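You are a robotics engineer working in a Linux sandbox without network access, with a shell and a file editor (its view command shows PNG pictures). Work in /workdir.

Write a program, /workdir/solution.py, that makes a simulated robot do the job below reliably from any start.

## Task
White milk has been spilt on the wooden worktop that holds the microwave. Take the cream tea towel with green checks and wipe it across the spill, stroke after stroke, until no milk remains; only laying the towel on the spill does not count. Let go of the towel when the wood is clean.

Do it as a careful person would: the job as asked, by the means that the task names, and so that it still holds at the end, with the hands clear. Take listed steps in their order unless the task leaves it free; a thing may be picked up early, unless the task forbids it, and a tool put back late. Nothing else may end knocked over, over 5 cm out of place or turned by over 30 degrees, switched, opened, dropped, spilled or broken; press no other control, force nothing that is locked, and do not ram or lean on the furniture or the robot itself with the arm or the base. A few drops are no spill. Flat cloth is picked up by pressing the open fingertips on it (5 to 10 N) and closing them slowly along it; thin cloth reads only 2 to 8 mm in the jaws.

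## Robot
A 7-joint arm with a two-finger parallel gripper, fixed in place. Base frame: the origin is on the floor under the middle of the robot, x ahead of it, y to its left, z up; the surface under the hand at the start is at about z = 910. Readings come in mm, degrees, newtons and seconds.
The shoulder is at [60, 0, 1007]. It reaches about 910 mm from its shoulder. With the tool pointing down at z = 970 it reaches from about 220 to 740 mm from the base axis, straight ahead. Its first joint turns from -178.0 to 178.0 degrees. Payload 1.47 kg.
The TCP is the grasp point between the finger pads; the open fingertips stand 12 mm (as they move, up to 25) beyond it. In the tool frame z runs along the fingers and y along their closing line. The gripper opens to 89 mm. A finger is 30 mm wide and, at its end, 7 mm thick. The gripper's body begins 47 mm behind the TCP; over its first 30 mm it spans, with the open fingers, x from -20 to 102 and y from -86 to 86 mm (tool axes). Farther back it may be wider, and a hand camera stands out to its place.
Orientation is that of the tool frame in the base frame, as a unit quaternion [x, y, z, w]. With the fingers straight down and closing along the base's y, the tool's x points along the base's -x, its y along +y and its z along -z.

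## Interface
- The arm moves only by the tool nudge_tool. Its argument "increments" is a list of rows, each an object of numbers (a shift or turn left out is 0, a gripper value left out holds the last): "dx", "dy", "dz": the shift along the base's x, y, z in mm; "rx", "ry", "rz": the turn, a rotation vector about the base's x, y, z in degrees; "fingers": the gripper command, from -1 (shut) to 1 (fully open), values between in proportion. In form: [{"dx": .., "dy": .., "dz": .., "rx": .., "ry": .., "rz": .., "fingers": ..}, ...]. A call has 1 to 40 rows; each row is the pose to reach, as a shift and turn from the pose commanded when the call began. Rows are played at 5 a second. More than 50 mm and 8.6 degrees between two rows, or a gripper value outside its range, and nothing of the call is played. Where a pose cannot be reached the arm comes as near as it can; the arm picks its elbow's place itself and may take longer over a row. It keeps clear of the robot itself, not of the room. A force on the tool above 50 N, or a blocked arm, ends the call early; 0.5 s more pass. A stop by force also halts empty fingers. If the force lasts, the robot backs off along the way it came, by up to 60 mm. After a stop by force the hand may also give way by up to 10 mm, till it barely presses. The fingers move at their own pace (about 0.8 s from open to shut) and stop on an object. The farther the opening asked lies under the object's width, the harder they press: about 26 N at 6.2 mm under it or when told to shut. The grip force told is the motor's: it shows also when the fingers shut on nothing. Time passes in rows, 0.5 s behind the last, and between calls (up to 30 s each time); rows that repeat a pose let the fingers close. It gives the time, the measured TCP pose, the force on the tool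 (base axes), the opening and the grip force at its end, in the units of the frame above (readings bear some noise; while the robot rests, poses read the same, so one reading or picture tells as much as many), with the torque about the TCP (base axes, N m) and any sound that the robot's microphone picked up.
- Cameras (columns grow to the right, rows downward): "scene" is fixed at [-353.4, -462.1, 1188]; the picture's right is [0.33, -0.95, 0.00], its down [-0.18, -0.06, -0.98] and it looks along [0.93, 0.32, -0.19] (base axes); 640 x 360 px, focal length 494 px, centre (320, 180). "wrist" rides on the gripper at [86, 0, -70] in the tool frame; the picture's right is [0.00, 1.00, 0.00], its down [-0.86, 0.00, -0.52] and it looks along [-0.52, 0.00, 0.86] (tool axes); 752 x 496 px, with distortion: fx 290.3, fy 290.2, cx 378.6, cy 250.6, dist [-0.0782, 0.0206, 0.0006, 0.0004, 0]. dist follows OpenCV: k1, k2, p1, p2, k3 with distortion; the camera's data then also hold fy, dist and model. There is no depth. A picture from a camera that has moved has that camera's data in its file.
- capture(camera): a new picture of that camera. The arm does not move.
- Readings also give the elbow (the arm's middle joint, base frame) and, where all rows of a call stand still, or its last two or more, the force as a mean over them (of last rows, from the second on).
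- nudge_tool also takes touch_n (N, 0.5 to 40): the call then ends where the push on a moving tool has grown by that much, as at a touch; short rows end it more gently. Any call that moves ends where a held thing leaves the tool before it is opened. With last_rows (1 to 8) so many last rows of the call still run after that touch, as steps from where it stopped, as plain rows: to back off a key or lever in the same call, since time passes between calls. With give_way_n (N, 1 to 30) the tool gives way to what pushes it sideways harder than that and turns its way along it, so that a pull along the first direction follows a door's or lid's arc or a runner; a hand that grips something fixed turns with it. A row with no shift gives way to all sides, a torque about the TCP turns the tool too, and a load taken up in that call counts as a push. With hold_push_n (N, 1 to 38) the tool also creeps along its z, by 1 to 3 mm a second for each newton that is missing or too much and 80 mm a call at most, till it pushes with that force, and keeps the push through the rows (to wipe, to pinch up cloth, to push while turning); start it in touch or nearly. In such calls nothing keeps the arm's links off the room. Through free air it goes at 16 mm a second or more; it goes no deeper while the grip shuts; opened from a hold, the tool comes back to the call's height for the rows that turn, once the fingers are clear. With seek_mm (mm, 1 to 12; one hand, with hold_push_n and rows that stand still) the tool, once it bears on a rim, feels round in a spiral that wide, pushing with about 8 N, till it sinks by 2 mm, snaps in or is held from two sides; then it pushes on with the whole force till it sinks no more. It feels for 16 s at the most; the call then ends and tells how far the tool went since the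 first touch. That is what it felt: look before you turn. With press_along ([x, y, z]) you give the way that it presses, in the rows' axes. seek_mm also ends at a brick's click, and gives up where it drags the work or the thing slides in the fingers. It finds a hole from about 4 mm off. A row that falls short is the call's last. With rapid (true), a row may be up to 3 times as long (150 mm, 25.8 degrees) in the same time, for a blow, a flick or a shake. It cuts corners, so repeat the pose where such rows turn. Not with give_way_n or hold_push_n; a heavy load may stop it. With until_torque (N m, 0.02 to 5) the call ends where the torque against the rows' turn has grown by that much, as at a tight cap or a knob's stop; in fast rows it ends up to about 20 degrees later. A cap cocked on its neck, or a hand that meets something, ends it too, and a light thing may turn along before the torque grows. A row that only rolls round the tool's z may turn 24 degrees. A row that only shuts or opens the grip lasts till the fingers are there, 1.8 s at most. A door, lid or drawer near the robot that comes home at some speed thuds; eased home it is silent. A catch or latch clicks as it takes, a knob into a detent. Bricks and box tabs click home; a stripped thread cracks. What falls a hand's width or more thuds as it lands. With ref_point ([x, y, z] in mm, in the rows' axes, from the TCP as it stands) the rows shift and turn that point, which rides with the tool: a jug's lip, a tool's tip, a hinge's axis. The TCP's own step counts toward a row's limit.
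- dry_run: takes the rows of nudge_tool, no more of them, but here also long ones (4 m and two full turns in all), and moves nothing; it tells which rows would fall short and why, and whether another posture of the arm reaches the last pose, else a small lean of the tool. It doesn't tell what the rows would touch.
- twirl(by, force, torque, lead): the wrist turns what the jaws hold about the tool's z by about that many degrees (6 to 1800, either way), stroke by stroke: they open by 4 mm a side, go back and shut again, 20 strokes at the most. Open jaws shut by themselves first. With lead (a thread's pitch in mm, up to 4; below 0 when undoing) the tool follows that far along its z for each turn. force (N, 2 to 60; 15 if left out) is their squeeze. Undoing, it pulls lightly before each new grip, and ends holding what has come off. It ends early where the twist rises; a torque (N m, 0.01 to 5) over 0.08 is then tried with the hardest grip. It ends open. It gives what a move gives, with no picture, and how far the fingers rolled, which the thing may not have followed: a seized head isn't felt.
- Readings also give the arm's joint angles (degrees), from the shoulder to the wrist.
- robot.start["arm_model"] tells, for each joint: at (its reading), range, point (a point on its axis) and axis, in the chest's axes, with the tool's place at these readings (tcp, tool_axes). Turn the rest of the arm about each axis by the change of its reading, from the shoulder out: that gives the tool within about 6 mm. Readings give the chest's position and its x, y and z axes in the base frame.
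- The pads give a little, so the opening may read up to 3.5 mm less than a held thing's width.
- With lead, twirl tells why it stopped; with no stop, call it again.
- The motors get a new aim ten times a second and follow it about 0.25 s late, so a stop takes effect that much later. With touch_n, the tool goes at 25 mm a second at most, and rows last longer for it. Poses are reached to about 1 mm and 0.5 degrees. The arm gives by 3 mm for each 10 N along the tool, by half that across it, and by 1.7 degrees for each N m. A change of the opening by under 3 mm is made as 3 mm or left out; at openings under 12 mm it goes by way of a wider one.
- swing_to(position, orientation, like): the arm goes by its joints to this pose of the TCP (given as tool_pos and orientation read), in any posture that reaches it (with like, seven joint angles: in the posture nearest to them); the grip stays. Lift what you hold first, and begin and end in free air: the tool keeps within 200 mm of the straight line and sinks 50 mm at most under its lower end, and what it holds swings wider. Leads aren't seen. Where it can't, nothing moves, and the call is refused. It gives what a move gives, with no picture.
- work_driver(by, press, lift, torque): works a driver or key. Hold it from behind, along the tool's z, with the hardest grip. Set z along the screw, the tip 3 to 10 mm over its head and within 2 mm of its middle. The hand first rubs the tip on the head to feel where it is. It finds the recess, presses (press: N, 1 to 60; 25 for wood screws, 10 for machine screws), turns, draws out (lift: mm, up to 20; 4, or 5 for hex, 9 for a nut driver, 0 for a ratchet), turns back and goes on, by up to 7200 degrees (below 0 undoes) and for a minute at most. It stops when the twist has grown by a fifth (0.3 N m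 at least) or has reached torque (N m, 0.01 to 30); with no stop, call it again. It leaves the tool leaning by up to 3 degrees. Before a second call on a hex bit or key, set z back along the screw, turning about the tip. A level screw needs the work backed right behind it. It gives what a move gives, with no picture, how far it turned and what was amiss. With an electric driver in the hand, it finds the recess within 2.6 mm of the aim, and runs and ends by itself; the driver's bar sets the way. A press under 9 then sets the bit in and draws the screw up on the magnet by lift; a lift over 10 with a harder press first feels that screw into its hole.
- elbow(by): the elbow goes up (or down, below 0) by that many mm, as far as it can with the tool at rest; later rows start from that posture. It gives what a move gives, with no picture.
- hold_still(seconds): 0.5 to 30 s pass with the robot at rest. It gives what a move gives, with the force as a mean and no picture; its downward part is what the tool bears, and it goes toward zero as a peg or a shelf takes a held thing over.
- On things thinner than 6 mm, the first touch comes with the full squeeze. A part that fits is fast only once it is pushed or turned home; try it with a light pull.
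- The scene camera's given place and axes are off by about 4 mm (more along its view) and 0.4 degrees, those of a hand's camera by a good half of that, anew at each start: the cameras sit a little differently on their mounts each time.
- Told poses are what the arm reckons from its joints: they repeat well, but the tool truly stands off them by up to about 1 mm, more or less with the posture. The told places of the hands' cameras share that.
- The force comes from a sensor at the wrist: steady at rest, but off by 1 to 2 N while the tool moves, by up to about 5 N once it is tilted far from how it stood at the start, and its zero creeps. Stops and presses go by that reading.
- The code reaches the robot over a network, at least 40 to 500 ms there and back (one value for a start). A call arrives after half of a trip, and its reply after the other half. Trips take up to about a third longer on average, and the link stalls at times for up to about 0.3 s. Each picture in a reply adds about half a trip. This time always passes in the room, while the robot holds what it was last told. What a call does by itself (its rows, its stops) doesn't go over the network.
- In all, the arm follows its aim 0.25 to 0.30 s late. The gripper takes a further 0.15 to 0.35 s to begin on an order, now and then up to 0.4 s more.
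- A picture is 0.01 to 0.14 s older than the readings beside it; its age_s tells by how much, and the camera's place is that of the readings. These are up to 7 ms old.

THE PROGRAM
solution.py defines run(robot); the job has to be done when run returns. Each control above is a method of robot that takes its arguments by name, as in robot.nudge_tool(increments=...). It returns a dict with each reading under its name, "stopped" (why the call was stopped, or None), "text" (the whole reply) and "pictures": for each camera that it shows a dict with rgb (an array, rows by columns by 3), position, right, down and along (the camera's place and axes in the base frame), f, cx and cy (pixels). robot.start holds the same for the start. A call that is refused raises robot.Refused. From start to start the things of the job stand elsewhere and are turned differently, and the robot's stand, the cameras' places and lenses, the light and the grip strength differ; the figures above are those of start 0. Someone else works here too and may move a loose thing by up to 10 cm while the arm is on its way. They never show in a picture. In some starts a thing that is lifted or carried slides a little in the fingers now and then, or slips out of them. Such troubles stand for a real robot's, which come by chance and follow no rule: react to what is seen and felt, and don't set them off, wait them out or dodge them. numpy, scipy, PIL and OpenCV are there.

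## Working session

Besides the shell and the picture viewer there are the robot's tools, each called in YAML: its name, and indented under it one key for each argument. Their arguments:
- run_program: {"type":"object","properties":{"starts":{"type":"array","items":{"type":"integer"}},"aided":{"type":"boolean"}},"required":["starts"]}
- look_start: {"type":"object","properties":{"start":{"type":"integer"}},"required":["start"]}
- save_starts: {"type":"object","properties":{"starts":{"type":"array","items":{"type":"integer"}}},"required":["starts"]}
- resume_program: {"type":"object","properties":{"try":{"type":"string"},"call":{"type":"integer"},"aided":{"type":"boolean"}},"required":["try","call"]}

Start 0 reads:
clock: 0.0
tool_pos: [304.6, -404.7, 1122.0]
orientation: [0.001, 1.0, 0.0, 0.001]
contact_force: [0.0, 0.0, 0.0]
torque: [0.0, 0.0, 0.0]
gripper_width: 88.8
grasp_force: 0.0
joint angles: [-58.2, -0.1, -0.7, 91.6, 0.1, 88.4, 121.2]
elbow: [87.1, -44.9, 1300.0]
chest position: [-0.1, 0.0, 1007.2]
chest axes: [[1.0, 0.0004, 0.0], [-0.0004, 1.0, 0.0], [0.0, 0.0, 1.0]]
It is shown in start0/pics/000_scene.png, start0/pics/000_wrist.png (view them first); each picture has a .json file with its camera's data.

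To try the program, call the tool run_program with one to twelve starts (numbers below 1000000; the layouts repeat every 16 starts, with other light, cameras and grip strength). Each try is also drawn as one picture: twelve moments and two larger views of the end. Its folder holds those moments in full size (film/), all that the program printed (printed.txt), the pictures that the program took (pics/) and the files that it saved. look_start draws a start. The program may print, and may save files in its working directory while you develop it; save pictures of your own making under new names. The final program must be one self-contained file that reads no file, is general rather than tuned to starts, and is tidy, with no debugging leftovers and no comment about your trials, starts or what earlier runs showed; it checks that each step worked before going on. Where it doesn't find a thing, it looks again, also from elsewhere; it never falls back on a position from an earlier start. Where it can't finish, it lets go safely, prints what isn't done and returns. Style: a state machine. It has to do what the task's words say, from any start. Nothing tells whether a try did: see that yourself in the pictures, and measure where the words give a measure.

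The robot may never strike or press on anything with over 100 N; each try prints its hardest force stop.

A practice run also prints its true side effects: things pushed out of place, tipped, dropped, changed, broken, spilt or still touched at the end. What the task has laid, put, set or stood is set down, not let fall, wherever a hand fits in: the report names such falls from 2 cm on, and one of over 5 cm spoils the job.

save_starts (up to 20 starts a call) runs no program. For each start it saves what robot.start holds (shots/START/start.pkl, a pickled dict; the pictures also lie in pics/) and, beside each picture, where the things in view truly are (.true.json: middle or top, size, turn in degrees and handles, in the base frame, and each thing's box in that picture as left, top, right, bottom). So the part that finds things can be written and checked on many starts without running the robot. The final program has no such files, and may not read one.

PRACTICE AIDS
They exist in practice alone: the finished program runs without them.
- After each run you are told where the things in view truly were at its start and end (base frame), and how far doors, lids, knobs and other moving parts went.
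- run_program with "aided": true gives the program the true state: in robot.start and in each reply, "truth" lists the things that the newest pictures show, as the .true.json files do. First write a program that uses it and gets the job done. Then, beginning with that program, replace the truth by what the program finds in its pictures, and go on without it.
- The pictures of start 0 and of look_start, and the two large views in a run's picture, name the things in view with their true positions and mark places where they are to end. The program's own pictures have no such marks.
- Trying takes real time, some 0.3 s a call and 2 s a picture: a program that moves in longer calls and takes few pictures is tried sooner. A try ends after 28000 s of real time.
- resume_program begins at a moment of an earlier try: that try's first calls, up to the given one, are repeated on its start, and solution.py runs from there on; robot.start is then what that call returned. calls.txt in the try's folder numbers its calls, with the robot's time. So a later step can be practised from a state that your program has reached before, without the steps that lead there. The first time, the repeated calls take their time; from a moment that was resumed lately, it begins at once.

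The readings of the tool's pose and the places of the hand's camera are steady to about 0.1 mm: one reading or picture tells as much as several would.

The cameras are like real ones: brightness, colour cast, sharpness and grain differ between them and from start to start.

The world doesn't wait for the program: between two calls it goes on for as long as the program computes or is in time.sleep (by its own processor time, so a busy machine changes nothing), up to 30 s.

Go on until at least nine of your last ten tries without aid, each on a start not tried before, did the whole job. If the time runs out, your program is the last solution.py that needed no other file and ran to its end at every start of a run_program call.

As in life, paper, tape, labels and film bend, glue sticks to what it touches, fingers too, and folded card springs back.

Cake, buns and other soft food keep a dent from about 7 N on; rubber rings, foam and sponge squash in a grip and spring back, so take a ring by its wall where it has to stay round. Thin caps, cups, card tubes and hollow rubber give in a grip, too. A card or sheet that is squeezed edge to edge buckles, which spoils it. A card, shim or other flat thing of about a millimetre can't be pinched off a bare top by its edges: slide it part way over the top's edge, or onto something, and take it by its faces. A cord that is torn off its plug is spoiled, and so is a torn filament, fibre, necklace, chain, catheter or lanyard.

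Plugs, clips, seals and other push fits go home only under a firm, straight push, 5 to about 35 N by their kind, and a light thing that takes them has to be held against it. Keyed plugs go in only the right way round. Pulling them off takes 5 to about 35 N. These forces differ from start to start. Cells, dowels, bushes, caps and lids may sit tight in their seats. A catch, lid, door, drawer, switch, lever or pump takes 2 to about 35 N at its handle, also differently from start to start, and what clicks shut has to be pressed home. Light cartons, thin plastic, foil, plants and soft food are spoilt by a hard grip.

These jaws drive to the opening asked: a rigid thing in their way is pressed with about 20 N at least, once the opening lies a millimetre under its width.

```bash
cd /workdir; ls -laR . | head -50; cat start0/pics/*.json
```

```text
.:
total 16
drwxr-xr-x  4 agent agent 4096 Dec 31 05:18 .
drwxr-xr-x 22 root  root  4096 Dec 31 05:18 ..
drwxr-xr-x  2 agent agent 4096 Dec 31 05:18 pics
drwxr-xr-x  3 agent agent 4096 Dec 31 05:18 start0

./pics:
total 8
drwxr-xr-x 2 agent agent 4096 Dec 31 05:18 .
drwxr-xr-x 4 agent agent 4096 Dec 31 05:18 ..

./start0:
total 12
drwxr-xr-x 3 agent agent 4096 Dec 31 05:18 .
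drwxr-xr-x 4 agent agent 4096 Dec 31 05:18 ..
drwxr-xr-x 2 agent agent 4096 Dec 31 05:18 pics

./start0/pics:
total 768
drwxr-xr-x 2 agent agent   4096 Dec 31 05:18 .
drwxr-xr-x 3 agent agent   4096 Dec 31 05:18 ..
-rw-r--r-- 1 agent agent    195 Jan  1  1970 000_scene.json
-rw-r--r-- 1 agent agent 292829 Jan  1  1970 000_scene.png
-rw-r--r-- 1 agent agent    269 Jan  1  1970 000_wrist.json
-rw-r--r-- 1 agent agent 472983 Jan  1  1970 000_wrist.png
{"position": [-353.4, -462.1, 1188.0], "right": [0.3251, -0.9457, 0.0], "down": [-0.1769, -0.0608, -0.9824], "along": [0.929, 0.3193, -0.187], "f": 494.5, "cx": 320.0, "cy": 180.0, "age_s": 0.07}{"position": [219.8, -403.3, 1191.8], "right": [0.0022, 1.0, -0.0], "down": [0.8554, -0.0019, 0.518], "along": [0.518, -0.0012, -0.8554], "f": 290.3, "cx": 378.6, "cy": 250.6, "fy": 290.2, "dist": [-0.0782, 0.0206, 0.0006, 0.0004, 0], "model": "radial", "age_s": 0.038}
```

View /workdir/start0/pics/000_scene.png

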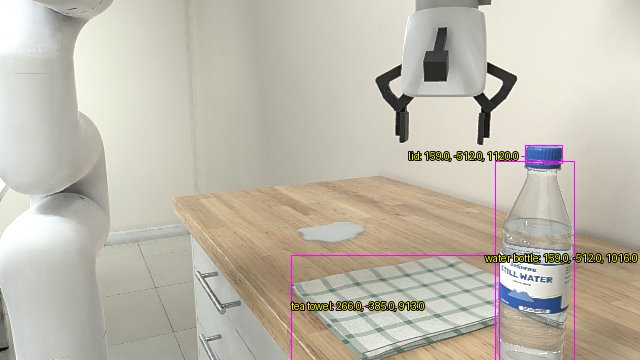

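View /workdir/start0/pics/000_wrist.png

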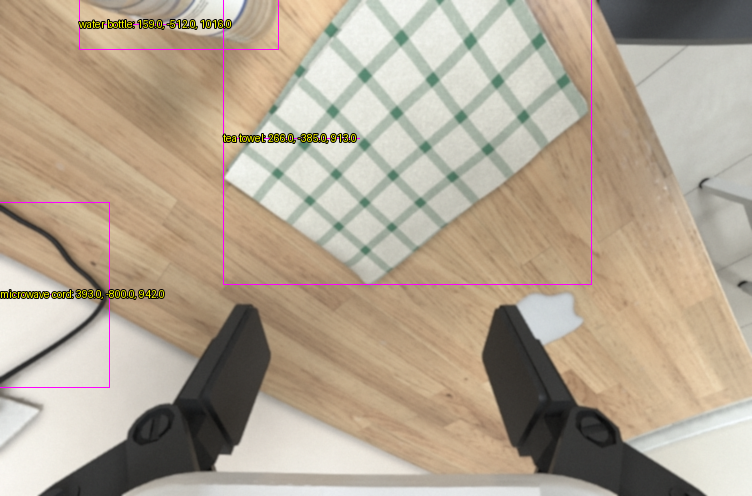

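save_starts:
  starts: [0,1,2,3,4,5,6,7,8,9,10,11,12,13,14,15]

```text
shots/0: start.pkl, pics/000_scene.true.json, pics/000_wrist.true.json
shots/1: start.pkl, pics/000_scene.true.json, pics/000_wrist.true.json
shots/2: start.pkl, pics/000_scene.true.json, pics/000_wrist.true.json
shots/3: start.pkl, pics/000_scene.true.json, pics/000_wrist.true.json
shots/4: start.pkl, pics/000_scene.true.json, pics/000_wrist.true.json
shots/5: start.pkl, pics/000_scene.true.json, pics/000_wrist.true.json
shots/6: start.pkl, pics/000_scene.true.json, pics/000_wrist.true.json
shots/7: start.pkl, pics/000_scene.true.json, pics/000_wrist.true.json
shots/8: start.pkl, pics/000_scene.true.json, pics/000_wrist.true.json
shots/9: start.pkl, pics/000_scene.true.json, pics/000_wrist.true.json
shots/10: start.pkl, pics/000_scene.true.json, pics/000_wrist.true.json
shots/11: start.pkl, pics/000_scene.true.json, pics/000_wrist.true.json
shots/12: start.pkl, pics/000_scene.true.json, pics/000_wrist.true.json
shots/13: start.pkl, pics/000_scene.true.json, pics/000_wrist.true.json
shots/14: start.pkl, pics/000_scene.true.json, pics/000_wrist.true.json
shots/15: start.pkl, pics/000_scene.true.json, pics/000_wrist.true.json
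```

```bash
cd /workdir; ls shots/0 shots/0/pics; cat shots/0/pics/*.true.json; python3 -c "
import pickle
d=pickle.load(open('shots/0/start.pkl','rb'))
for k,v in d.items():
    if k!='pictures': print(k,v)
for c,p in d['pictures'].items():
    print(c,{k:(v if k!='rgb' else v.shape) for k,v in p.items()})
for i in range(16):
    d=pickle.load(open(f'shots/{i}/start.pkl','rb'))
    print(i,d['tool_pos'],d['orientation'],d.get('joint angles'),d.get('chest position'), d['pictures']['scene']['position'], d['pictures']['scene']['along'])
"; nproc; python3 -c "import cv2,scipy,numpy;print(cv2.__version__,scipy.__version__,numpy.__version__)"; pip list 2>/dev/null
```

```text
shots/0:
pics
start.pkl

shots/0/pics:
000_scene.json
000_scene.png
000_scene.true.json
000_wrist.json
000_wrist.png
000_wrist.true.json
{"time_s": 0.0, "things": [{"name": "tea towel", "centre": [266.0, -385.0, 913.0], "corners": [[436.0, -414.0, 911.0], [239.0, -217.0, 911.0], [94.0, -357.0, 911.0], [294.0, -552.0, 911.0]], "top_z": 924.0, "own_corners": [[94.0, -357.0, 911.0], [100.0, -360.0, 913.0], [100.0, -360.0, 915.0], [102.0, -352.0, 917.0]], "lies_open": 0.26, "box": [291, 255, 499, 360]}, {"name": "lid", "centre": [159.0, -512.0, 1120.0], "size": [32.0, 32.0, 13.0], "yaw": -115.0, "tilt": 0, "foot_top_z": [1113.0, 1126.0], "box": [525, 145, 562, 163]}, {"name": "water bottle", "centre": [159.0, -512.0, 1016.0], "size": [64.0, 64.0, 213.0], "yaw": -115.0, "tilt": 0, "foot_top_z": [910.0, 1123.0], "box": [495, 161, 574, 360]}, {"name": "microwave cord", "centre": [393.0, -800.0, 942.0], "corners": [[469.0, -767.0, 944.0], [263.0, -871.0, 950.0], [263.0, -871.0, 950.0], [470.0, -770.0, 973.0]], "top_z": 1050.0}]}{"time_s": 0.0, "things": [{"name": "tea towel", "centre": [266.0, -385.0, 913.0],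 "corners": [[436.0, -414.0, 911.0], [239.0, -217.0, 911.0], [94.0, -357.0, 911.0], [294.0, -552.0, 911.0]], "top_z": 924.0, "own_corners": [[94.0, -357.0, 911.0], [100.0, -360.0, 913.0], [100.0, -360.0, 915.0], [102.0, -352.0, 917.0]], "lies_open": 0.26, "box": [223, -4, 591, 284]}, {"name": "lid", "centre": [159.0, -512.0, 1120.0], "size": [32.0, 32.0, 13.0], "yaw": -115.0, "tilt": 0, "foot_top_z": [1113.0, 1126.0]}, {"name": "water bottle", "centre": [159.0, -512.0, 1016.0], "size": [64.0, 64.0, 213.0], "yaw": -115.0, "tilt": 0, "foot_top_z": [910.0, 1123.0], "box": [79, -5, 278, 49]}, {"name": "microwave cord", "centre": [393.0, -800.0, 942.0], "corners": [[469.0, -767.0, 944.0], [263.0, -871.0, 950.0], [263.0, -871.0, 950.0], [470.0, -770.0, 973.0]], "top_z": 1050.0, "box": [-3, 202, 109, 387]}]}stopped None
text clock: 0.0
tool_pos: [304.6, -404.7, 1122.0]
orientation: [0.001, 1.0, 0.0, 0.001]
contact_force: [0.0, 0.0, 0.0]
torque: [0.0, 0.0, 0.0]
gripper_width: 88.8
grasp_force: 0.0
joint angles: [-58.2, -0.1, -0.7, 91.6, 0.1, 88.4, 121.2]
elbow: [87.1, -44.9, 1300.0]
chest position: [-0.1, 0.0, 1007.2]
chest axes: [[1.0, 0.0004, 0.0], [-0.0004, 1.0, 0.0], [0.0, 0.0, 1.0]]
clock 0.0
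tool_pos [304.6, -404.7, 1122.0]
orientation [0.001, 1.0, 0.0, 0.001]
contact_force [0.0, 0.0, 0.0]
torque [0.0, 0.0, 0.0]
gripper_width 88.8
grasp_force 0.0
joint angles [-58.2, -0.1, -0.7, 91.6, 0.1, 88.4, 121.2]
elbow [87.1, -44.9, 1300.0]
chest position [-0.1, 0.0, 1007.2]
chest axes [[1.0, 0.0004, 0.0], [-0.0004, 1.0, 0.0], [0.0, 0.0, 1.0]]
arm_model {'at': [-58.19, -0.08, -0.71, 91.56, 0.1, 88.44, 121.24], 'range': [[-175.0, 175.0], [-116.0, 118.0], [-175.0, 175.0], [-3.0, 181.0], [-175.0, 175.0], [-95.0, 178.0], [-175.0, 175.0]], 'point': [[60.0, 0.0, 0.0], [60.0, 0.0, 0.0], [59.8, 0.3, 293.0], [86.9, -44.6, 293.1], [264.7, -339.5, 361.7], [264.7, -339.5, 361.7], [304.2, -404.6, 264.8]], 'axis': [[0.0, 0.0, 1.0], [0.8498, 0.527, 0.0], [-0.0007, 0.0012, 1.0], [0.8563, 0.5164, 0.0], [0.5163, -0.856, -0.0257], [0.8564, 0.5164, 0.0017], [0.0023, -0.0004, -1.0]], 'slides': [False, False, False, False, False, False, False], 'tcp': [304.6, -404.7, 115.1], 'tool_axes': [[-1.0, 0.0026, -0.0023], [0.0026, 1.0, -0.0004], [0.0023, -0.0004, -1.0]]}
scene {'position': array([-353.4, -462.1, 1188. ]), 'right': array([ 0.3251, -0.9457,  0.    ]), 'down': array([-0.1769, -0.0608, -0.9824]), 'along': array([ 0.929 ,  0.3193, -0.187 ]), 'f': 494.5, 'cx': 320.0, 'cy': 180.0, 'age_s': 0.07, 'rgb': (360, 640, 3)}
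wrist {'position': array([ 219.8, -403.3, 1191.8]), 'right': array([ 0.0022,  1.    , -0.    ]), 'down': array([ 0.8554, -0.0019,  0.518 ]), 'along': array([ 0.518 , -0.0012, -0.8554]), 'f': 290.3, 'cx': 378.6, 'cy': 250.6, 'fy': 290.2, 'dist': array([-0.0782,  0.0206,  0.0006,  0.0004,  0.    ]), 'model': 'radial', 'age_s': 0.038, 'rgb': (496, 752, 3)}
0 [304.6, -404.7, 1122.0] [0.001, 1.0, 0.0, 0.001] [-58.2, -0.1, -0.7, 91.6, 0.1, 88.4, 121.2] [-0.1, 0.0, 1007.2] [-353.4 -462.1 1188. ] [ 0.929   0.3193 -0.187 ]
1 [321.0, 7.0, 1195.9] [0.0, 1.0, 0.002, 0.001] [-83.9, -56.5, 32.0, 106.0, 31.6, 121.9, 133.1] [-0.0, 0.1, 1006.9] [-212.6 -730.9 1204.9] [ 0.71    0.664  -0.2346]
2 [348.7, -338.3, 1130.0] [0.0, 1.0, 0.001, -0.002] [-4.6, -7.1, -41.2, 95.8, -4.7, 89.7, 134.5] [0.1, -0.1, 1007.1] [-358.6 -274.9 1228.7] [ 0.972   0.0336 -0.2325]
3 [373.2, -117.1, 1145.1] [0.0, 1.0, 0.0, 0.001] [-89.1, -41.5, 41.0, 110.4, 26.5, 101.9, 130.0] [-0.0, -0.1, 1007.0] [ -89.8 -752.7 1211. ] [ 0.64    0.7305 -0.2382]
4 [188.2, -330.0, 1114.0] [-0.001, 1.0, 0.0, 0.0] [-67.9, -23.2, -0.7, 115.5, -0.3, 87.7, 111.4] [-0.1, -0.2, 1007.1] [ 507.3  431.6 1227.2] [-0.2204 -0.9553 -0.1968]
5 [178.6, -441.8, 1138.6] [-0.001, 1.0, 0.0, 0.0] [-75.2, -2.3, 0.2, 91.3, 0.0, 91.0, 105.0] [-0.0, 0.0, 1007.0] [ 807.8  309.9 1218.8] [-0.6519 -0.7252 -0.2219]
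6 [346.0, -183.3, 1178.7] [0.0, 1.0, 0.0, 0.0] [-31.4, -22.5, -0.9, 103.9, -0.3, 98.6, 147.7] [-0.2, 0.1, 1006.9] [-523.7 -734.7 1478.3] [ 0.7767  0.4904 -0.3954]
7 [385.3, -42.2, 1130.0] [-0.001, 1.0, 0.0, 0.0] [-88.4, -52.3, 43.4, 112.9, 34.6, 106.9, 133.0] [0.0, -0.0, 1007.0] [ 362.7  529.9 1187.6] [-0.0388 -0.9898 -0.137 ]
8 [397.7, -285.0, 1193.4] [-0.001, 1.0, 0.0, -0.001] [0.1, -2.3, -38.8, 81.3, -1.5, 100.6, 141.0] [0.1, -0.0, 1006.9] [-253.7 -510.1 1315.5] [ 0.8833  0.301  -0.3595]
9 [95.2, -358.7, 1202.8] [-0.001, 1.0, -0.001, 0.0] [-84.0, -16.9, -0.3, 94.9, -0.1, 101.9, 95.6] [-0.1, 0.1, 1007.1] [-194.8 -804.  1178.2] [ 0.6993  0.6915 -0.1811]
10 [102.3, -434.9, 1118.0] [0.0, 1.0, 0.0, 0.0] [-83.5, -7.2, -0.9, 100.0, -0.1, 87.2, 95.7] [-0.0, -0.1, 1006.8] [ 997.5 -100.1 1243.9] [-0.9439 -0.1742 -0.2804]
11 [246.3, -286.2, 1165.2] [-0.001, 1.0, 0.0, 0.0] [-56.7, -23.1, -0.2, 106.8, -0.1, 96.3, 123.1] [0.1, -0.0, 1007.0] [ 926.5   65.3 1312.6] [-0.8403 -0.3971 -0.3689]
12 [287.5, -265.8, 1177.1] [-0.001, 1.0, 0.0, 0.0] [-32.5, -21.3, -12.4, 102.6, -4.5, 98.3, 135.2] [0.0, 0.3, 1007.0] [-328.3 -298.4 1204.7] [ 0.9801  0.019  -0.1976]
13 [140.4, -385.9, 1124.0] [-0.001, 1.0, 0.0, 0.0] [-77.1, -15.2, -1.0, 106.9, -0.2, 88.3, 101.8] [-0.1, 0.1, 1007.0] [ 902.4  141.2 1244.7] [-0.7538 -0.6016 -0.2643]
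14 [422.1, -190.4, 1205.6] [-0.001, 1.0, 0.0, 0.0] [-43.2, -7.6, 13.5, 85.1, 1.8, 102.2, 150.6] [-0.1, 0.1, 1006.9] [ 642.7  398.9 1221.6] [-0.4488 -0.87   -0.2039]
15 [178.4, -367.8, 1112.3] [0.0, 1.0, 0.0, 0.0] [-72.4, -17.1, 0.2, 110.6, 0.1, 86.5, 107.8] [0.0, 0.0, 1006.8] [ 942.3 -128.1 1250.2] [-0.9508 -0.1205 -0.2853]
2
4.12.0 1.16.1 2.3.5
```

```bash
cd /workdir; mkdir -p v; cat > mont.py <<'E'
import cv2,numpy as np,sys
for g in range(4):
    rows=[]
    for i in range(4*g,4*g+4):
        a=cv2.imread(f'shots/{i}/pics/000_scene.png');b=cv2.imread(f'shots/{i}/pics/000_wrist.png')
        a=cv2.resize(a,(int(640*496/360),496))
        r=np.hstack([a,b]);cv2.putText(r,str(i),(10,30),0,1,(0,0,255),2);rows.append(r)
    cv2.imwrite(f'v/m{g}.png',np.vstack(rows))
E
python3 mont.py; python3 -c "
import json
for i in range(16):
    print(i)
    s={}
    for c in ['scene','wrist']:
        d=json.load(open(f'shots/{i}/pics/000_{c}.true.json'))
        for t in (d if isinstance(d,list) else d['things']):
            print('   ',c,t)
"
```

```text
0
    scene {'name': 'tea towel', 'centre': [266.0, -385.0, 913.0], 'corners': [[436.0, -414.0, 911.0], [239.0, -217.0, 911.0], [94.0, -357.0, 911.0], [294.0, -552.0, 911.0]], 'top_z': 924.0, 'own_corners': [[94.0, -357.0, 911.0], [100.0, -360.0, 913.0], [100.0, -360.0, 915.0], [102.0, -352.0, 917.0]], 'lies_open': 0.26, 'box': [291, 255, 499, 360]}
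    scene {'name': 'lid', 'centre': [159.0, -512.0, 1120.0], 'size': [32.0, 32.0, 13.0], 'yaw': -115.0, 'tilt': 0, 'foot_top_z': [1113.0, 1126.0], 'box': [525, 145, 562, 163]}
    scene {'name': 'water bottle', 'centre': [159.0, -512.0, 1016.0], 'size': [64.0, 64.0, 213.0], 'yaw': -115.0, 'tilt': 0, 'foot_top_z': [910.0, 1123.0], 'box': [495, 161, 574, 360]}
    scene {'name': 'microwave cord', 'centre': [393.0, -800.0, 942.0], 'corners': [[469.0, -767.0, 944.0], [263.0, -871.0, 950.0], [263.0, -871.0, 950.0], [470.0, -770.0, 973.0]], 'top_z': 1050.0}
    wrist {'name': 'tea towel', 'centre': [266.0, -385.0, 913.0], 'corners': [[436.0, -414.0, 911.0], [239.0, -217.0, 911.0], [94.0, -357.0, 911.0], [294.0, -552.0, 911.0]], 'top_z': 924.0, 'own_corners': [[94.0, -357.0, 911.0], [100.0, -360.0, 913.0], [100.0, -360.0, 915.0], [102.0, -352.0, 917.0]], 'lies_open': 0.26, 'box': [223, -4, 591, 284]}
    wrist {'name': 'lid', 'centre': [159.0, -512.0, 1120.0], 'size': [32.0, 32.0, 13.0], 'yaw': -115.0, 'tilt': 0, 'foot_top_z': [1113.0, 1126.0]}
    wrist {'name': 'water bottle', 'centre': [159.0, -512.0, 1016.0], 'size': [64.0, 64.0, 213.0], 'yaw': -115.0, 'tilt': 0, 'foot_top_z': [910.0, 1123.0], 'box': [79, -5, 278, 49]}
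    wrist {'name': 'microwave cord', 'centre': [393.0, -800.0, 942.0], 'corners': [[469.0, -767.0, 944.0], [263.0, -871.0, 950.0], [263.0, -871.0, 950.0], [470.0, -770.0, 973.0]], 'top_z': 1050.0, 'box': [-3, 202, 109, 387]}
1
    scene {'name': 'tea towel', 'centre': [266.0, -456.0, 913.0], 'corners': [[436.0, -484.0, 911.0], [239.0, -288.0, 911.0], [94.0, -428.0, 911.0], [294.0, -623.0, 911.0]], 'top_z': 924.0, 'own_corners': [[94.0, -428.0, 911.0], [100.0, -431.0, 913.0], [100.0, -431.0, 915.0], [102.0, -423.0, 917.0]], 'lies_open': 0.26, 'box': [304, 272, 536, 360]}
    wrist {'name': 'tea towel', 'centre': [266.0, -456.0, 913.0], 'corners': [[436.0, -484.0, 911.0], [239.0, -288.0, 911.0], [94.0, -428.0, 911.0], [294.0, -623.0, 911.0]], 'top_z': 924.0, 'own_corners': [[94.0, -428.0, 911.0], [100.0, -431.0, 913.0], [100.0, -431.0, 915.0], [102.0, -423.0, 917.0]], 'lies_open': 0.26, 'box': [-10, -6, 123, 243]}
2
    scene {'name': 'tea towel', 'centre': [301.0, -420.0, 913.0], 'corners': [[471.0, -449.0, 911.0], [275.0, -253.0, 911.0], [130.0, -392.0, 911.0], [329.0, -588.0, 911.0]], 'top_z': 924.0, 'own_corners': [[130.0, -392.0, 911.0], [135.0, -395.0, 913.0], [135.0, -395.0, 915.0], [137.0, -388.0, 917.0]], 'lies_open': 0.26, 'box': [322, 238, 548, 349]}
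    scene {'name': 'lid', 'centre': [252.0, -606.0, 1120.0], 'size': [32.0, 32.0, 13.0], 'yaw': -115.0, 'tilt': 0, 'foot_top_z': [1113.0, 1126.0], 'box': [591, 138, 621, 153]}
    scene {'name': 'water bottle', 'centre': [252.0, -606.0, 1016.0], 'size': [64.0, 64.0, 213.0], 'yaw': -115.0, 'tilt': 0, 'foot_top_z': [910.0, 1123.0], 'box': [560, 150, 627, 311]}
    wrist {'name': 'tea towel', 'centre': [301.0, -420.0, 913.0], 'corners': [[471.0, -449.0, 911.0], [275.0, -253.0, 911.0], [130.0, -392.0, 911.0], [329.0, -588.0, 911.0]], 'top_z': 924.0, 'own_corners': [[130.0, -392.0, 911.0], [135.0, -395.0, 913.0], [135.0, -395.0, 915.0], [137.0, -388.0, 917.0]], 'lies_open': 0.26, 'box': [129, -5, 477, 273]}
    wrist {'name': 'lid', 'centre': [252.0, -606.0, 1120.0], 'size': [32.0, 32.0, 13.0], 'yaw': -115.0, 'tilt': 0, 'foot_top_z': [1113.0, 1126.0]}
    wrist {'name': 'water bottle', 'centre': [252.0, -606.0, 1016.0], 'size': [64.0, 64.0, 213.0], 'yaw': -115.0, 'tilt': 0, 'foot_top_z': [910.0, 1123.0], 'box': [-8, 14, 121, 126]}
3
    scene {'name': 'tea towel', 'centre': [372.0, -420.0, 913.0], 'corners': [[542.0, -449.0, 911.0], [345.0, -253.0, 911.0], [200.0, -392.0, 911.0], [400.0, -588.0, 911.0]], 'top_z': 924.0, 'own_corners': [[200.0, -392.0, 911.0], [206.0, -395.0, 913.0], [206.0, -395.0, 915.0], [208.0, -387.0, 917.0]], 'lies_open': 0.26, 'box': [300, 263, 481, 353]}
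    wrist {'name': 'tea towel', 'centre': [372.0, -420.0, 913.0], 'corners': [[542.0, -449.0, 911.0], [345.0, -253.0, 911.0], [200.0, -392.0, 911.0], [400.0, -588.0, 911.0]], 'top_z': 924.0, 'own_corners': [[200.0, -392.0, 911.0], [206.0, -395.0, 913.0], [206.0, -395.0, 915.0], [208.0, -387.0, 917.0]], 'lies_open': 0.26, 'box': [-10, -6, 249, 297]}
4
    scene {'name': 'tea towel', 'centre': [301.0, -420.0, 913.0], 'corners': [[472.0, -449.0, 911.0], [275.0, -253.0, 911.0], [130.0, -392.0, 911.0], [329.0, -588.0, 911.0]], 'top_z': 924.0, 'own_corners': [[130.0, -392.0, 911.0], [136.0, -395.0, 913.0], [135.0, -395.0, 915.0], [137.0, -388.0, 917.0]], 'lies_open': 0.26, 'box': [229, 222, 414, 285]}
    scene {'name': 'lid', 'centre': [364.0, -718.0, 1120.0], 'size': [32.0, 32.0, 13.0], 'yaw': -115.0, 'tilt': 0, 'foot_top_z': [1113.0, 1126.0], 'box': [260, 123, 273, 129]}
    scene {'name': 'water bottle', 'centre': [364.0, -718.0, 1016.0], 'size': [64.0, 64.0, 213.0], 'yaw': -115.0, 'tilt': 0, 'foot_top_z': [910.0, 1123.0], 'box': [253, 129, 282, 216]}
    wrist {'name': 'tea towel', 'centre': [301.0, -420.0, 913.0], 'corners': [[472.0, -449.0, 911.0], [275.0, -253.0, 911.0], [130.0, -392.0, 911.0], [329.0, -588.0, 911.0]], 'top_z': 924.0, 'own_corners': [[130.0, -392.0, 911.0], [136.0, -395.0, 913.0], [135.0, -395.0, 915.0], [137.0, -388.0, 917.0]], 'lies_open': 0.26, 'box': [173, 118, 446, 369]}
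    wrist {'name': 'lid', 'centre': [364.0, -718.0, 1120.0], 'size': [32.0, 32.0, 13.0], 'yaw': -115.0, 'tilt': 0, 'foot_top_z': [1113.0, 1126.0]}
    wrist {'name': 'water bottle', 'centre': [364.0, -718.0, 1016.0], 'size': [64.0, 64.0, 213.0], 'yaw': -115.0, 'tilt': 0, 'foot_top_z': [910.0, 1123.0], 'box': [-5, 295, 122, 435]}
5
    scene {'name': 'tea towel', 'centre': [301.0, -350.0, 913.0], 'corners': [[472.0, -378.0, 911.0], [275.0, -182.0, 911.0], [130.0, -322.0, 911.0], [329.0, -517.0, 911.0]], 'top_z': 924.0, 'own_corners': [[130.0, -322.0, 911.0], [136.0, -325.0, 913.0], [135.0, -324.0, 915.0], [137.0, -317.0, 917.0]], 'lies_open': 0.26, 'box': [188, 221, 365, 269]}
    scene {'name': 'lid', 'centre': [334.0, -616.0, 1120.0], 'size': [32.0, 32.0, 13.0], 'yaw': -115.0, 'tilt': 0, 'foot_top_z': [1113.0, 1126.0], 'box': [180, 113, 197, 121]}
    scene {'name': 'water bottle', 'centre': [334.0, -616.0, 1016.0], 'size': [64.0, 64.0, 213.0], 'yaw': -115.0, 'tilt': 0, 'foot_top_z': [910.0, 1123.0], 'box': [175, 120, 210, 221]}
    scene {'name': 'microwave door', 'centre': [-32.0, -680.0, 1051.0], 'handles': [[-172.0, -746.0, 1051.0]], 'moves': 'turns', 'axis': [0.0, 0.0, -1.0], 'pivot': [79.0, -549.0, 1045.0], 'now': 0.0, 'shut_open': [0.0, 100.0], 'box': [294, 84, 331, 196]}
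    scene {'name': 'microwave plug', 'centre': [508.0, -748.0, 1080.0], 'size': [36.0, 40.0, 43.0], 'yaw': -135.0, 'tilt': 90, 'foot_top_z': [1060.0, 1100.0], 'box': [73, 127, 93, 155]}
    wrist {'name': 'tea towel', 'centre': [301.0, -350.0, 913.0], 'corners': [[472.0, -378.0, 911.0], [275.0, -182.0, 911.0], [130.0, -322.0, 911.0], [329.0, -517.0, 911.0]], 'top_z': 924.0, 'own_corners': [[130.0, -322.0, 911.0], [136.0, -325.0, 913.0], [135.0, -324.0, 915.0], [137.0, -317.0, 917.0]], 'lies_open': 0.26, 'box': [320, 126, 585, 360]}
    wrist {'name': 'lid', 'centre': [334.0, -616.0, 1120.0], 'size': [32.0, 32.0, 13.0], 'yaw': -115.0, 'tilt': 0, 'foot_top_z': [1113.0, 1126.0]}
    wrist {'name': 'water bottle', 'centre': [334.0, -616.0, 1016.0], 'size': [64.0, 64.0, 213.0], 'yaw': -115.0, 'tilt': 0, 'foot_top_z': [910.0, 1123.0], 'box': [149, 272, 272, 414]}
    wrist {'name': 'microwave door', 'centre': [-32.0, -680.0, 1051.0], 'handles': [[-172.0, -746.0, 1051.0]], 'moves': 'turns', 'axis': [0.0, 0.0, -1.0], 'pivot': [79.0, -549.0, 1045.0], 'now': 0.0, 'shut_open': [0.0, 100.0], 'box': [-10, -6, 256, 125]}
    wrist {'name': 'microwave plug', 'centre': [508.0, -748.0, 1080.0], 'size': [36.0, 40.0, 43.0], 'yaw': -135.0, 'tilt': 90, 'foot_top_z': [1060.0, 1100.0]}
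6
    scene {'name': 'tea towel', 'centre': [266.0, -385.0, 913.0], 'corners': [[436.0, -414.0, 911.0], [239.0, -217.0, 911.0], [94.0, -357.0, 911.0], [294.0, -552.0, 911.0]], 'top_z': 924.0, 'own_corners': [[94.0, -357.0, 911.0], [100.0, -360.0, 913.0], [100.0, -360.0, 915.0], [102.0, -352.0, 917.0]], 'lies_open': 0.26, 'box': [308, 236, 434, 311]}
    scene {'name': 'lid', 'centre': [185.0, -539.0, 1120.0], 'size': [32.0, 32.0, 13.0], 'yaw': -115.0, 'tilt': 0, 'foot_top_z': [1113.0, 1126.0], 'box': [446, 203, 467, 219]}
    scene {'name': 'water bottle', 'centre': [185.0, -539.0, 1016.0], 'size': [64.0, 64.0, 213.0], 'yaw': -115.0, 'tilt': 0, 'foot_top_z': [910.0, 1123.0], 'box': [426, 214, 467, 329]}
    wrist {'name': 'tea towel', 'centre': [266.0, -385.0, 913.0], 'corners': [[436.0, -414.0, 911.0], [239.0, -217.0, 911.0], [94.0, -357.0, 911.0], [294.0, -552.0, 911.0]], 'top_z': 924.0, 'own_corners': [[94.0, -357.0, 911.0], [100.0, -360.0, 913.0], [100.0, -360.0, 915.0], [102.0, -352.0, 917.0]], 'lies_open': 0.26, 'box': [41, -7, 345, 231]}
    wrist {'name': 'lid', 'centre': [185.0, -539.0, 1120.0], 'size': [32.0, 32.0, 13.0], 'yaw': -115.0, 'tilt': 0, 'foot_top_z': [1113.0, 1126.0]}
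    wrist {'name': 'water bottle', 'centre': [185.0, -539.0, 1016.0], 'size': [64.0, 64.0, 213.0], 'yaw': -115.0, 'tilt': 0, 'foot_top_z': [910.0, 1123.0], 'box': [-10, -6, 30, 29]}
7
    scene {'name': 'tea towel', 'centre': [301.0, -350.0, 913.0], 'corners': [[472.0, -378.0, 911.0], [275.0, -182.0, 911.0], [130.0, -322.0, 911.0], [329.0, -517.0, 911.0]], 'top_z': 924.0, 'own_corners': [[130.0, -322.0, 911.0], [136.0, -325.0, 913.0], [135.0, -324.0, 915.0], [137.0, -317.0, 917.0]], 'lies_open': 0.26, 'box': [246, 236, 431, 297]}
    scene {'name': 'top counter drawer', 'centre': [638.0, -103.0, 778.0], 'handles': [[465.0, 69.0, 796.0]], 'moves': 'slides', 'axis': [-0.71, 0.71, 0.0], 'now': 0.0, 'shut_open': [0.0, 475.0], 'box': [331, 339, 369, 360]}
    wrist {'name': 'tea towel', 'centre': [301.0, -350.0, 913.0], 'corners': [[472.0, -378.0, 911.0], [275.0, -182.0, 911.0], [130.0, -322.0, 911.0], [329.0, -517.0, 911.0]], 'top_z': 924.0, 'own_corners': [[130.0, -322.0, 911.0], [136.0, -325.0, 913.0], [135.0, -324.0, 915.0], [137.0, -317.0, 917.0]], 'lies_open': 0.26, 'box': [-10, -6, 212, 250]}
    wrist {'name': 'top counter drawer', 'centre': [638.0, -103.0, 778.0], 'handles': [[465.0, 69.0, 796.0]], 'moves': 'slides', 'axis': [-0.71, 0.71, 0.0], 'now': 0.0, 'shut_open': [0.0, 475.0], 'box': [402, 155, 491, 249]}
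8
    scene {'name': 'tea towel', 'centre': [337.0, -456.0, 913.0], 'corners': [[507.0, -484.0, 911.0], [310.0, -288.0, 911.0], [165.0, -428.0, 911.0], [364.0, -623.0, 911.0]], 'top_z': 924.0, 'own_corners': [[165.0, -428.0, 911.0], [171.0, -431.0, 913.0], [170.0, -430.0, 915.0], [173.0, -423.0, 917.0]], 'lies_open': 0.26, 'box': [303, 249, 553, 360]}
    scene {'name': 'lid', 'centre': [188.0, -542.0, 1120.0], 'size': [32.0, 32.0, 13.0], 'yaw': -115.0, 'tilt': 0, 'foot_top_z': [1113.0, 1126.0], 'box': [491, 206, 529, 233]}
    scene {'name': 'water bottle', 'centre': [188.0, -542.0, 1016.0], 'size': [64.0, 64.0, 213.0], 'yaw': -115.0, 'tilt': 0, 'foot_top_z': [910.0, 1123.0], 'box': [457, 224, 535, 360]}
    wrist {'name': 'tea towel', 'centre': [337.0, -456.0, 913.0], 'corners': [[507.0, -484.0, 911.0], [310.0, -288.0, 911.0], [165.0, -428.0, 911.0], [364.0, -623.0, 911.0]], 'top_z': 924.0, 'own_corners': [[165.0, -428.0, 911.0], [171.0, -431.0, 913.0], [170.0, -430.0, 915.0], [173.0, -423.0, 917.0]], 'lies_open': 0.26, 'box': [91, -7, 375, 240]}
    wrist {'name': 'lid', 'centre': [188.0, -542.0, 1120.0], 'size': [32.0, 32.0, 13.0], 'yaw': -115.0, 'tilt': 0, 'foot_top_z': [1113.0, 1126.0]}
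    wrist {'name': 'water bottle', 'centre': [188.0, -542.0, 1016.0], 'size': [64.0, 64.0, 213.0], 'yaw': -115.0, 'tilt': 0, 'foot_top_z': [910.0, 1123.0]}
9
    scene {'name': 'tea towel', 'centre': [301.0, -491.0, 913.0], 'corners': [[472.0, -520.0, 911.0], [275.0, -323.0, 911.0], [130.0, -463.0, 911.0], [329.0, -658.0, 911.0]], 'top_z': 924.0, 'own_corners': [[130.0, -463.0, 911.0], [136.0, -466.0, 913.0], [135.0, -466.0, 915.0], [137.0, -458.0, 917.0]], 'lies_open': 0.26, 'box': [308, 271, 512, 351]}
    scene {'name': 'lid', 'centre': [242.0, -666.0, 1120.0], 'size': [32.0, 32.0, 13.0], 'yaw': -115.0, 'tilt': 0, 'foot_top_z': [1113.0, 1126.0]}
    scene {'name': 'water bottle', 'centre': [242.0, -666.0, 1016.0], 'size': [64.0, 64.0, 213.0], 'yaw': -115.0, 'tilt': 0, 'foot_top_z': [910.0, 1123.0]}
    wrist {'name': 'tea towel', 'centre': [301.0, -491.0, 913.0], 'corners': [[472.0, -520.0, 911.0], [275.0, -323.0, 911.0], [130.0, -463.0, 911.0], [329.0, -658.0, 911.0]], 'top_z': 924.0, 'own_corners': [[130.0, -463.0, 911.0], [136.0, -466.0, 913.0], [135.0, -466.0, 915.0], [137.0, -458.0, 917.0]], 'lies_open': 0.26, 'box': [198, 185, 402, 362]}
    wrist {'name': 'lid', 'centre': [242.0, -666.0, 1120.0], 'size': [32.0, 32.0, 13.0], 'yaw': -115.0, 'tilt': 0, 'foot_top_z': [1113.0, 1126.0], 'box': [19, 365, 72, 397]}
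    wrist {'name': 'water bottle', 'centre': [242.0, -666.0, 1016.0], 'size': [64.0, 64.0, 213.0], 'yaw': -115.0, 'tilt': 0, 'foot_top_z': [910.0, 1123.0], 'box': [37, 242, 200, 386]}
10
    scene {'name': 'tea towel', 'centre': [301.0, -420.0, 913.0], 'corners': [[472.0, -449.0, 911.0], [275.0, -253.0, 911.0], [130.0, -392.0, 911.0], [329.0, -588.0, 911.0]], 'top_z': 924.0, 'own_corners': [[130.0, -392.0, 911.0], [136.0, -395.0, 913.0], [135.0, -395.0, 915.0], [137.0, -388.0, 917.0]], 'lies_open': 0.26, 'box': [103, 212, 313, 299]}
    scene {'name': 'lid', 'centre': [161.0, -514.0, 1120.0], 'size': [32.0, 32.0, 13.0], 'yaw': -115.0, 'tilt': 0, 'foot_top_z': [1113.0, 1126.0], 'box': [174, 102, 192, 112]}
    scene {'name': 'water bottle', 'centre': [161.0, -514.0, 1016.0], 'size': [64.0, 64.0, 213.0], 'yaw': -115.0, 'tilt': 0, 'foot_top_z': [910.0, 1123.0], 'box': [169, 111, 209, 221]}
    scene {'name': 'microwave door', 'centre': [-32.0, -751.0, 1051.0], 'handles': [[-172.0, -817.0, 1051.0]], 'moves': 'turns', 'axis': [0.0, 0.0, -1.0], 'pivot': [79.0, -619.0, 1045.0], 'now': 0.0, 'shut_open': [0.0, 100.0], 'box': [99, 63, 161, 195]}
    wrist {'name': 'tea towel', 'centre': [301.0, -420.0, 913.0], 'corners': [[472.0, -449.0, 911.0], [275.0, -253.0, 911.0], [130.0, -392.0, 911.0], [329.0, -588.0, 911.0]], 'top_z': 924.0, 'own_corners': [[130.0, -392.0, 911.0], [136.0, -395.0, 913.0], [135.0, -395.0, 915.0], [137.0, -388.0, 917.0]], 'lies_open': 0.26, 'box': [281, 207, 511, 400]}
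    wrist {'name': 'lid', 'centre': [161.0, -514.0, 1120.0], 'size': [32.0, 32.0, 13.0], 'yaw': -115.0, 'tilt': 0, 'foot_top_z': [1113.0, 1126.0], 'box': [217, 422, 252, 465]}
    wrist {'name': 'water bottle', 'centre': [161.0, -514.0, 1016.0], 'size': [64.0, 64.0, 213.0], 'yaw': -115.0, 'tilt': 0, 'foot_top_z': [910.0, 1123.0], 'box': [211, 208, 334, 429]}
    wrist {'name': 'microwave door', 'centre': [-32.0, -751.0, 1051.0], 'handles': [[-172.0, -817.0, 1051.0]], 'moves': 'turns', 'axis': [0.0, 0.0, -1.0], 'pivot': [79.0, -619.0, 1045.0], 'now': 0.0, 'shut_open': [0.0, 100.0], 'box': [-7, 29, 183, 276]}
11
    scene {'name': 'tea towel', 'centre': [301.0, -420.0, 913.0], 'corners': [[471.0, -449.0, 911.0], [275.0, -253.0, 911.0], [130.0, -392.0, 911.0], [329.0, -588.0, 911.0]], 'top_z': 924.0, 'own_corners': [[130.0, -392.0, 911.0], [135.0, -395.0, 913.0], [135.0, -395.0, 915.0], [137.0, -388.0, 917.0]], 'lies_open': 0.26, 'box': [136, 198, 314, 275]}
    scene {'name': 'lid', 'centre': [243.0, -676.0, 1120.0], 'size': [32.0, 32.0, 13.0], 'yaw': -115.0, 'tilt': 0, 'foot_top_z': [1113.0, 1126.0], 'box': [113, 91, 131, 101]}
    scene {'name': 'water bottle', 'centre': [243.0, -676.0, 1016.0], 'size': [64.0, 64.0, 213.0], 'yaw': -115.0, 'tilt': 0, 'foot_top_z': [910.0, 1123.0], 'box': [110, 99, 152, 202]}
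    wrist {'name': 'tea towel', 'centre': [301.0, -420.0, 913.0], 'corners': [[471.0, -449.0, 911.0], [275.0, -253.0, 911.0], [130.0, -392.0, 911.0], [329.0, -588.0, 911.0]], 'top_z': 924.0, 'own_corners': [[130.0, -392.0, 911.0], [135.0, -395.0, 913.0], [135.0, -395.0, 915.0], [137.0, -388.0, 917.0]], 'lies_open': 0.26, 'box': [148, 44, 409, 315]}
    wrist {'name': 'lid', 'centre': [243.0, -676.0, 1120.0], 'size': [32.0, 32.0, 13.0], 'yaw': -115.0, 'tilt': 0, 'foot_top_z': [1113.0, 1126.0]}
    wrist {'name': 'water bottle', 'centre': [243.0, -676.0, 1016.0], 'size': [64.0, 64.0, 213.0], 'yaw': -115.0, 'tilt': 0, 'foot_top_z': [910.0, 1123.0], 'box': [-2, 141, 83, 224]}
12
    scene {'name': 'tea towel', 'centre': [337.0, -456.0, 913.0], 'corners': [[507.0, -484.0, 911.0], [310.0, -288.0, 911.0], [165.0, -428.0, 911.0], [364.0, -623.0, 911.0]], 'top_z': 924.0, 'own_corners': [[165.0, -428.0, 911.0], [171.0, -431.0, 913.0], [170.0, -430.0, 915.0], [173.0, -423.0, 917.0]], 'lies_open': 0.26, 'box': [322, 248, 547, 356]}
    scene {'name': 'lid', 'centre': [244.0, -597.0, 1120.0], 'size': [32.0, 32.0, 13.0], 'yaw': -115.0, 'tilt': 0, 'foot_top_z': [1113.0, 1126.0], 'box': [572, 149, 604, 163]}
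    scene {'name': 'water bottle', 'centre': [244.0, -597.0, 1016.0], 'size': [64.0, 64.0, 213.0], 'yaw': -115.0, 'tilt': 0, 'foot_top_z': [910.0, 1123.0], 'box': [543, 161, 612, 334]}
    wrist {'name': 'tea towel', 'centre': [337.0, -456.0, 913.0], 'corners': [[507.0, -484.0, 911.0], [310.0, -288.0, 911.0], [165.0, -428.0, 911.0], [364.0, -623.0, 911.0]], 'top_z': 924.0, 'own_corners': [[165.0, -428.0, 911.0], [171.0, -431.0, 913.0], [170.0, -430.0, 915.0], [173.0, -423.0, 917.0]], 'lies_open': 0.26, 'box': [110, 39, 360, 309]}
    wrist {'name': 'lid', 'centre': [244.0, -597.0, 1120.0], 'size': [32.0, 32.0, 13.0], 'yaw': -115.0, 'tilt': 0, 'foot_top_z': [1113.0, 1126.0]}
    wrist {'name': 'water bottle', 'centre': [244.0, -597.0, 1016.0], 'size': [64.0, 64.0, 213.0], 'yaw': -115.0, 'tilt': 0, 'foot_top_z': [910.0, 1123.0], 'box': [-3, 100, 117, 191]}
13
    scene {'name': 'tea towel', 'centre': [337.0, -456.0, 913.0], 'corners': [[507.0, -484.0, 911.0], [310.0, -288.0, 911.0], [165.0, -428.0, 911.0], [364.0, -623.0, 911.0]], 'top_z': 924.0, 'own_corners': [[165.0, -428.0, 911.0], [171.0, -431.0, 913.0], [170.0, -430.0, 915.0], [173.0, -423.0, 917.0]], 'lies_open': 0.26, 'box': [164, 220, 343, 272]}
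    scene {'name': 'lid', 'centre': [251.0, -604.0, 1120.0], 'size': [32.0, 32.0, 13.0], 'yaw': -115.0, 'tilt': 0, 'foot_top_z': [1113.0, 1126.0], 'box': [224, 110, 241, 118]}
    scene {'name': 'water bottle', 'centre': [251.0, -604.0, 1016.0], 'size': [64.0, 64.0, 213.0], 'yaw': -115.0, 'tilt': 0, 'foot_top_z': [910.0, 1123.0], 'box': [218, 118, 252, 218]}
    scene {'name': 'microwave door', 'centre': [3.0, -786.0, 1051.0], 'handles': [[-136.0, -852.0, 1051.0]], 'moves': 'turns', 'axis': [0.0, 0.0, -1.0], 'pivot': [115.0, -655.0, 1045.0], 'now': 0.0, 'shut_open': [0.0, 100.0], 'box': [250, 72, 280, 190]}
    wrist {'name': 'tea towel', 'centre': [337.0, -456.0, 913.0], 'corners': [[507.0, -484.0, 911.0], [310.0, -288.0, 911.0], [165.0, -428.0, 911.0], [364.0, -623.0, 911.0]], 'top_z': 924.0, 'own_corners': [[165.0, -428.0, 911.0], [171.0, -431.0, 913.0], [170.0, -430.0, 915.0], [173.0, -423.0, 917.0]], 'lies_open': 0.26, 'box': [211, 200, 456, 394]}
    wrist {'name': 'lid', 'centre': [251.0, -604.0, 1120.0], 'size': [32.0, 32.0, 13.0], 'yaw': -115.0, 'tilt': 0, 'foot_top_z': [1113.0, 1126.0], 'box': [-8, 433, 72, 483]}
    wrist {'name': 'water bottle', 'centre': [251.0, -604.0, 1016.0], 'size': [64.0, 64.0, 213.0], 'yaw': -115.0, 'tilt': 0, 'foot_top_z': [910.0, 1123.0], 'box': [16, 246, 232, 456]}
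    wrist {'name': 'microwave door', 'centre': [3.0, -786.0, 1051.0], 'handles': [[-136.0, -852.0, 1051.0]], 'moves': 'turns', 'axis': [0.0, 0.0, -1.0], 'pivot': [115.0, -655.0, 1045.0], 'now': 0.0, 'shut_open': [0.0, 100.0], 'box': [-4, 86, 107, 215]}
14
    scene {'name': 'tea towel', 'centre': [266.0, -385.0, 913.0], 'corners': [[436.0, -414.0, 911.0], [239.0, -217.0, 911.0], [94.0, -357.0, 911.0], [294.0, -552.0, 911.0]], 'top_z': 924.0, 'own_corners': [[94.0, -357.0, 911.0], [100.0, -360.0, 913.0], [100.0, -360.0, 915.0], [102.0, -352.0, 917.0]], 'lies_open': 0.26, 'box': [214, 218, 394, 275]}
    scene {'name': 'lid', 'centre': [135.0, -488.0, 1120.0], 'size': [32.0, 32.0, 13.0], 'yaw': -115.0, 'tilt': 0, 'foot_top_z': [1113.0, 1126.0], 'box': [336, 121, 352, 128]}
    wrist {'name': 'tea towel', 'centre': [266.0, -385.0, 913.0], 'corners': [[436.0, -414.0, 911.0], [239.0, -217.0, 911.0], [94.0, -357.0, 911.0], [294.0, -552.0, 911.0]], 'top_z': 924.0, 'own_corners': [[94.0, -357.0, 911.0], [100.0, -360.0, 913.0], [100.0, -360.0, 915.0], [102.0, -352.0, 917.0]], 'lies_open': 0.26, 'box': [38, -6, 337, 177]}
    wrist {'name': 'lid', 'centre': [135.0, -488.0, 1120.0], 'size': [32.0, 32.0, 13.0], 'yaw': -115.0, 'tilt': 0, 'foot_top_z': [1113.0, 1126.0]}
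15
    scene {'name': 'tea towel', 'centre': [231.0, -420.0, 913.0], 'corners': [[401.0, -449.0, 911.0], [204.0, -253.0, 911.0], [59.0, -392.0, 911.0], [258.0, -588.0, 911.0]], 'top_z': 924.0, 'own_corners': [[59.0, -392.0, 911.0], [65.0, -395.0, 913.0], [64.0, -395.0, 915.0], [67.0, -388.0, 917.0]], 'lies_open': 0.26, 'box': [93, 214, 304, 303]}
    scene {'name': 'lid', 'centre': [166.0, -590.0, 1120.0], 'size': [32.0, 32.0, 13.0], 'yaw': -115.0, 'tilt': 0, 'foot_top_z': [1113.0, 1126.0], 'box': [99, 111, 120, 121]}
    scene {'name': 'water bottle', 'centre': [166.0, -590.0, 1016.0], 'size': [64.0, 64.0, 213.0], 'yaw': -115.0, 'tilt': 0, 'foot_top_z': [910.0, 1123.0], 'box': [95, 120, 142, 238]}
    wrist {'name': 'tea towel', 'centre': [231.0, -420.0, 913.0], 'corners': [[401.0, -449.0, 911.0], [204.0, -253.0, 911.0], [59.0, -392.0, 911.0], [258.0, -588.0, 911.0]], 'top_z': 924.0, 'own_corners': [[59.0, -392.0, 911.0], [65.0, -395.0, 913.0], [64.0, -395.0, 915.0], [67.0, -388.0, 917.0]], 'lies_open': 0.26, 'box': [184, 34, 494, 341]}
    wrist {'name': 'lid', 'centre': [166.0, -590.0, 1120.0], 'size': [32.0, 32.0, 13.0], 'yaw': -115.0, 'tilt': 0, 'foot_top_z': [1113.0, 1126.0]}
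    wrist {'name': 'water bottle', 'centre': [166.0, -590.0, 1016.0], 'size': [64.0, 64.0, 213.0], 'yaw': -115.0, 'tilt': 0, 'foot_top_z': [910.0, 1123.0], 'box': [-2, 136, 187, 289]}
```

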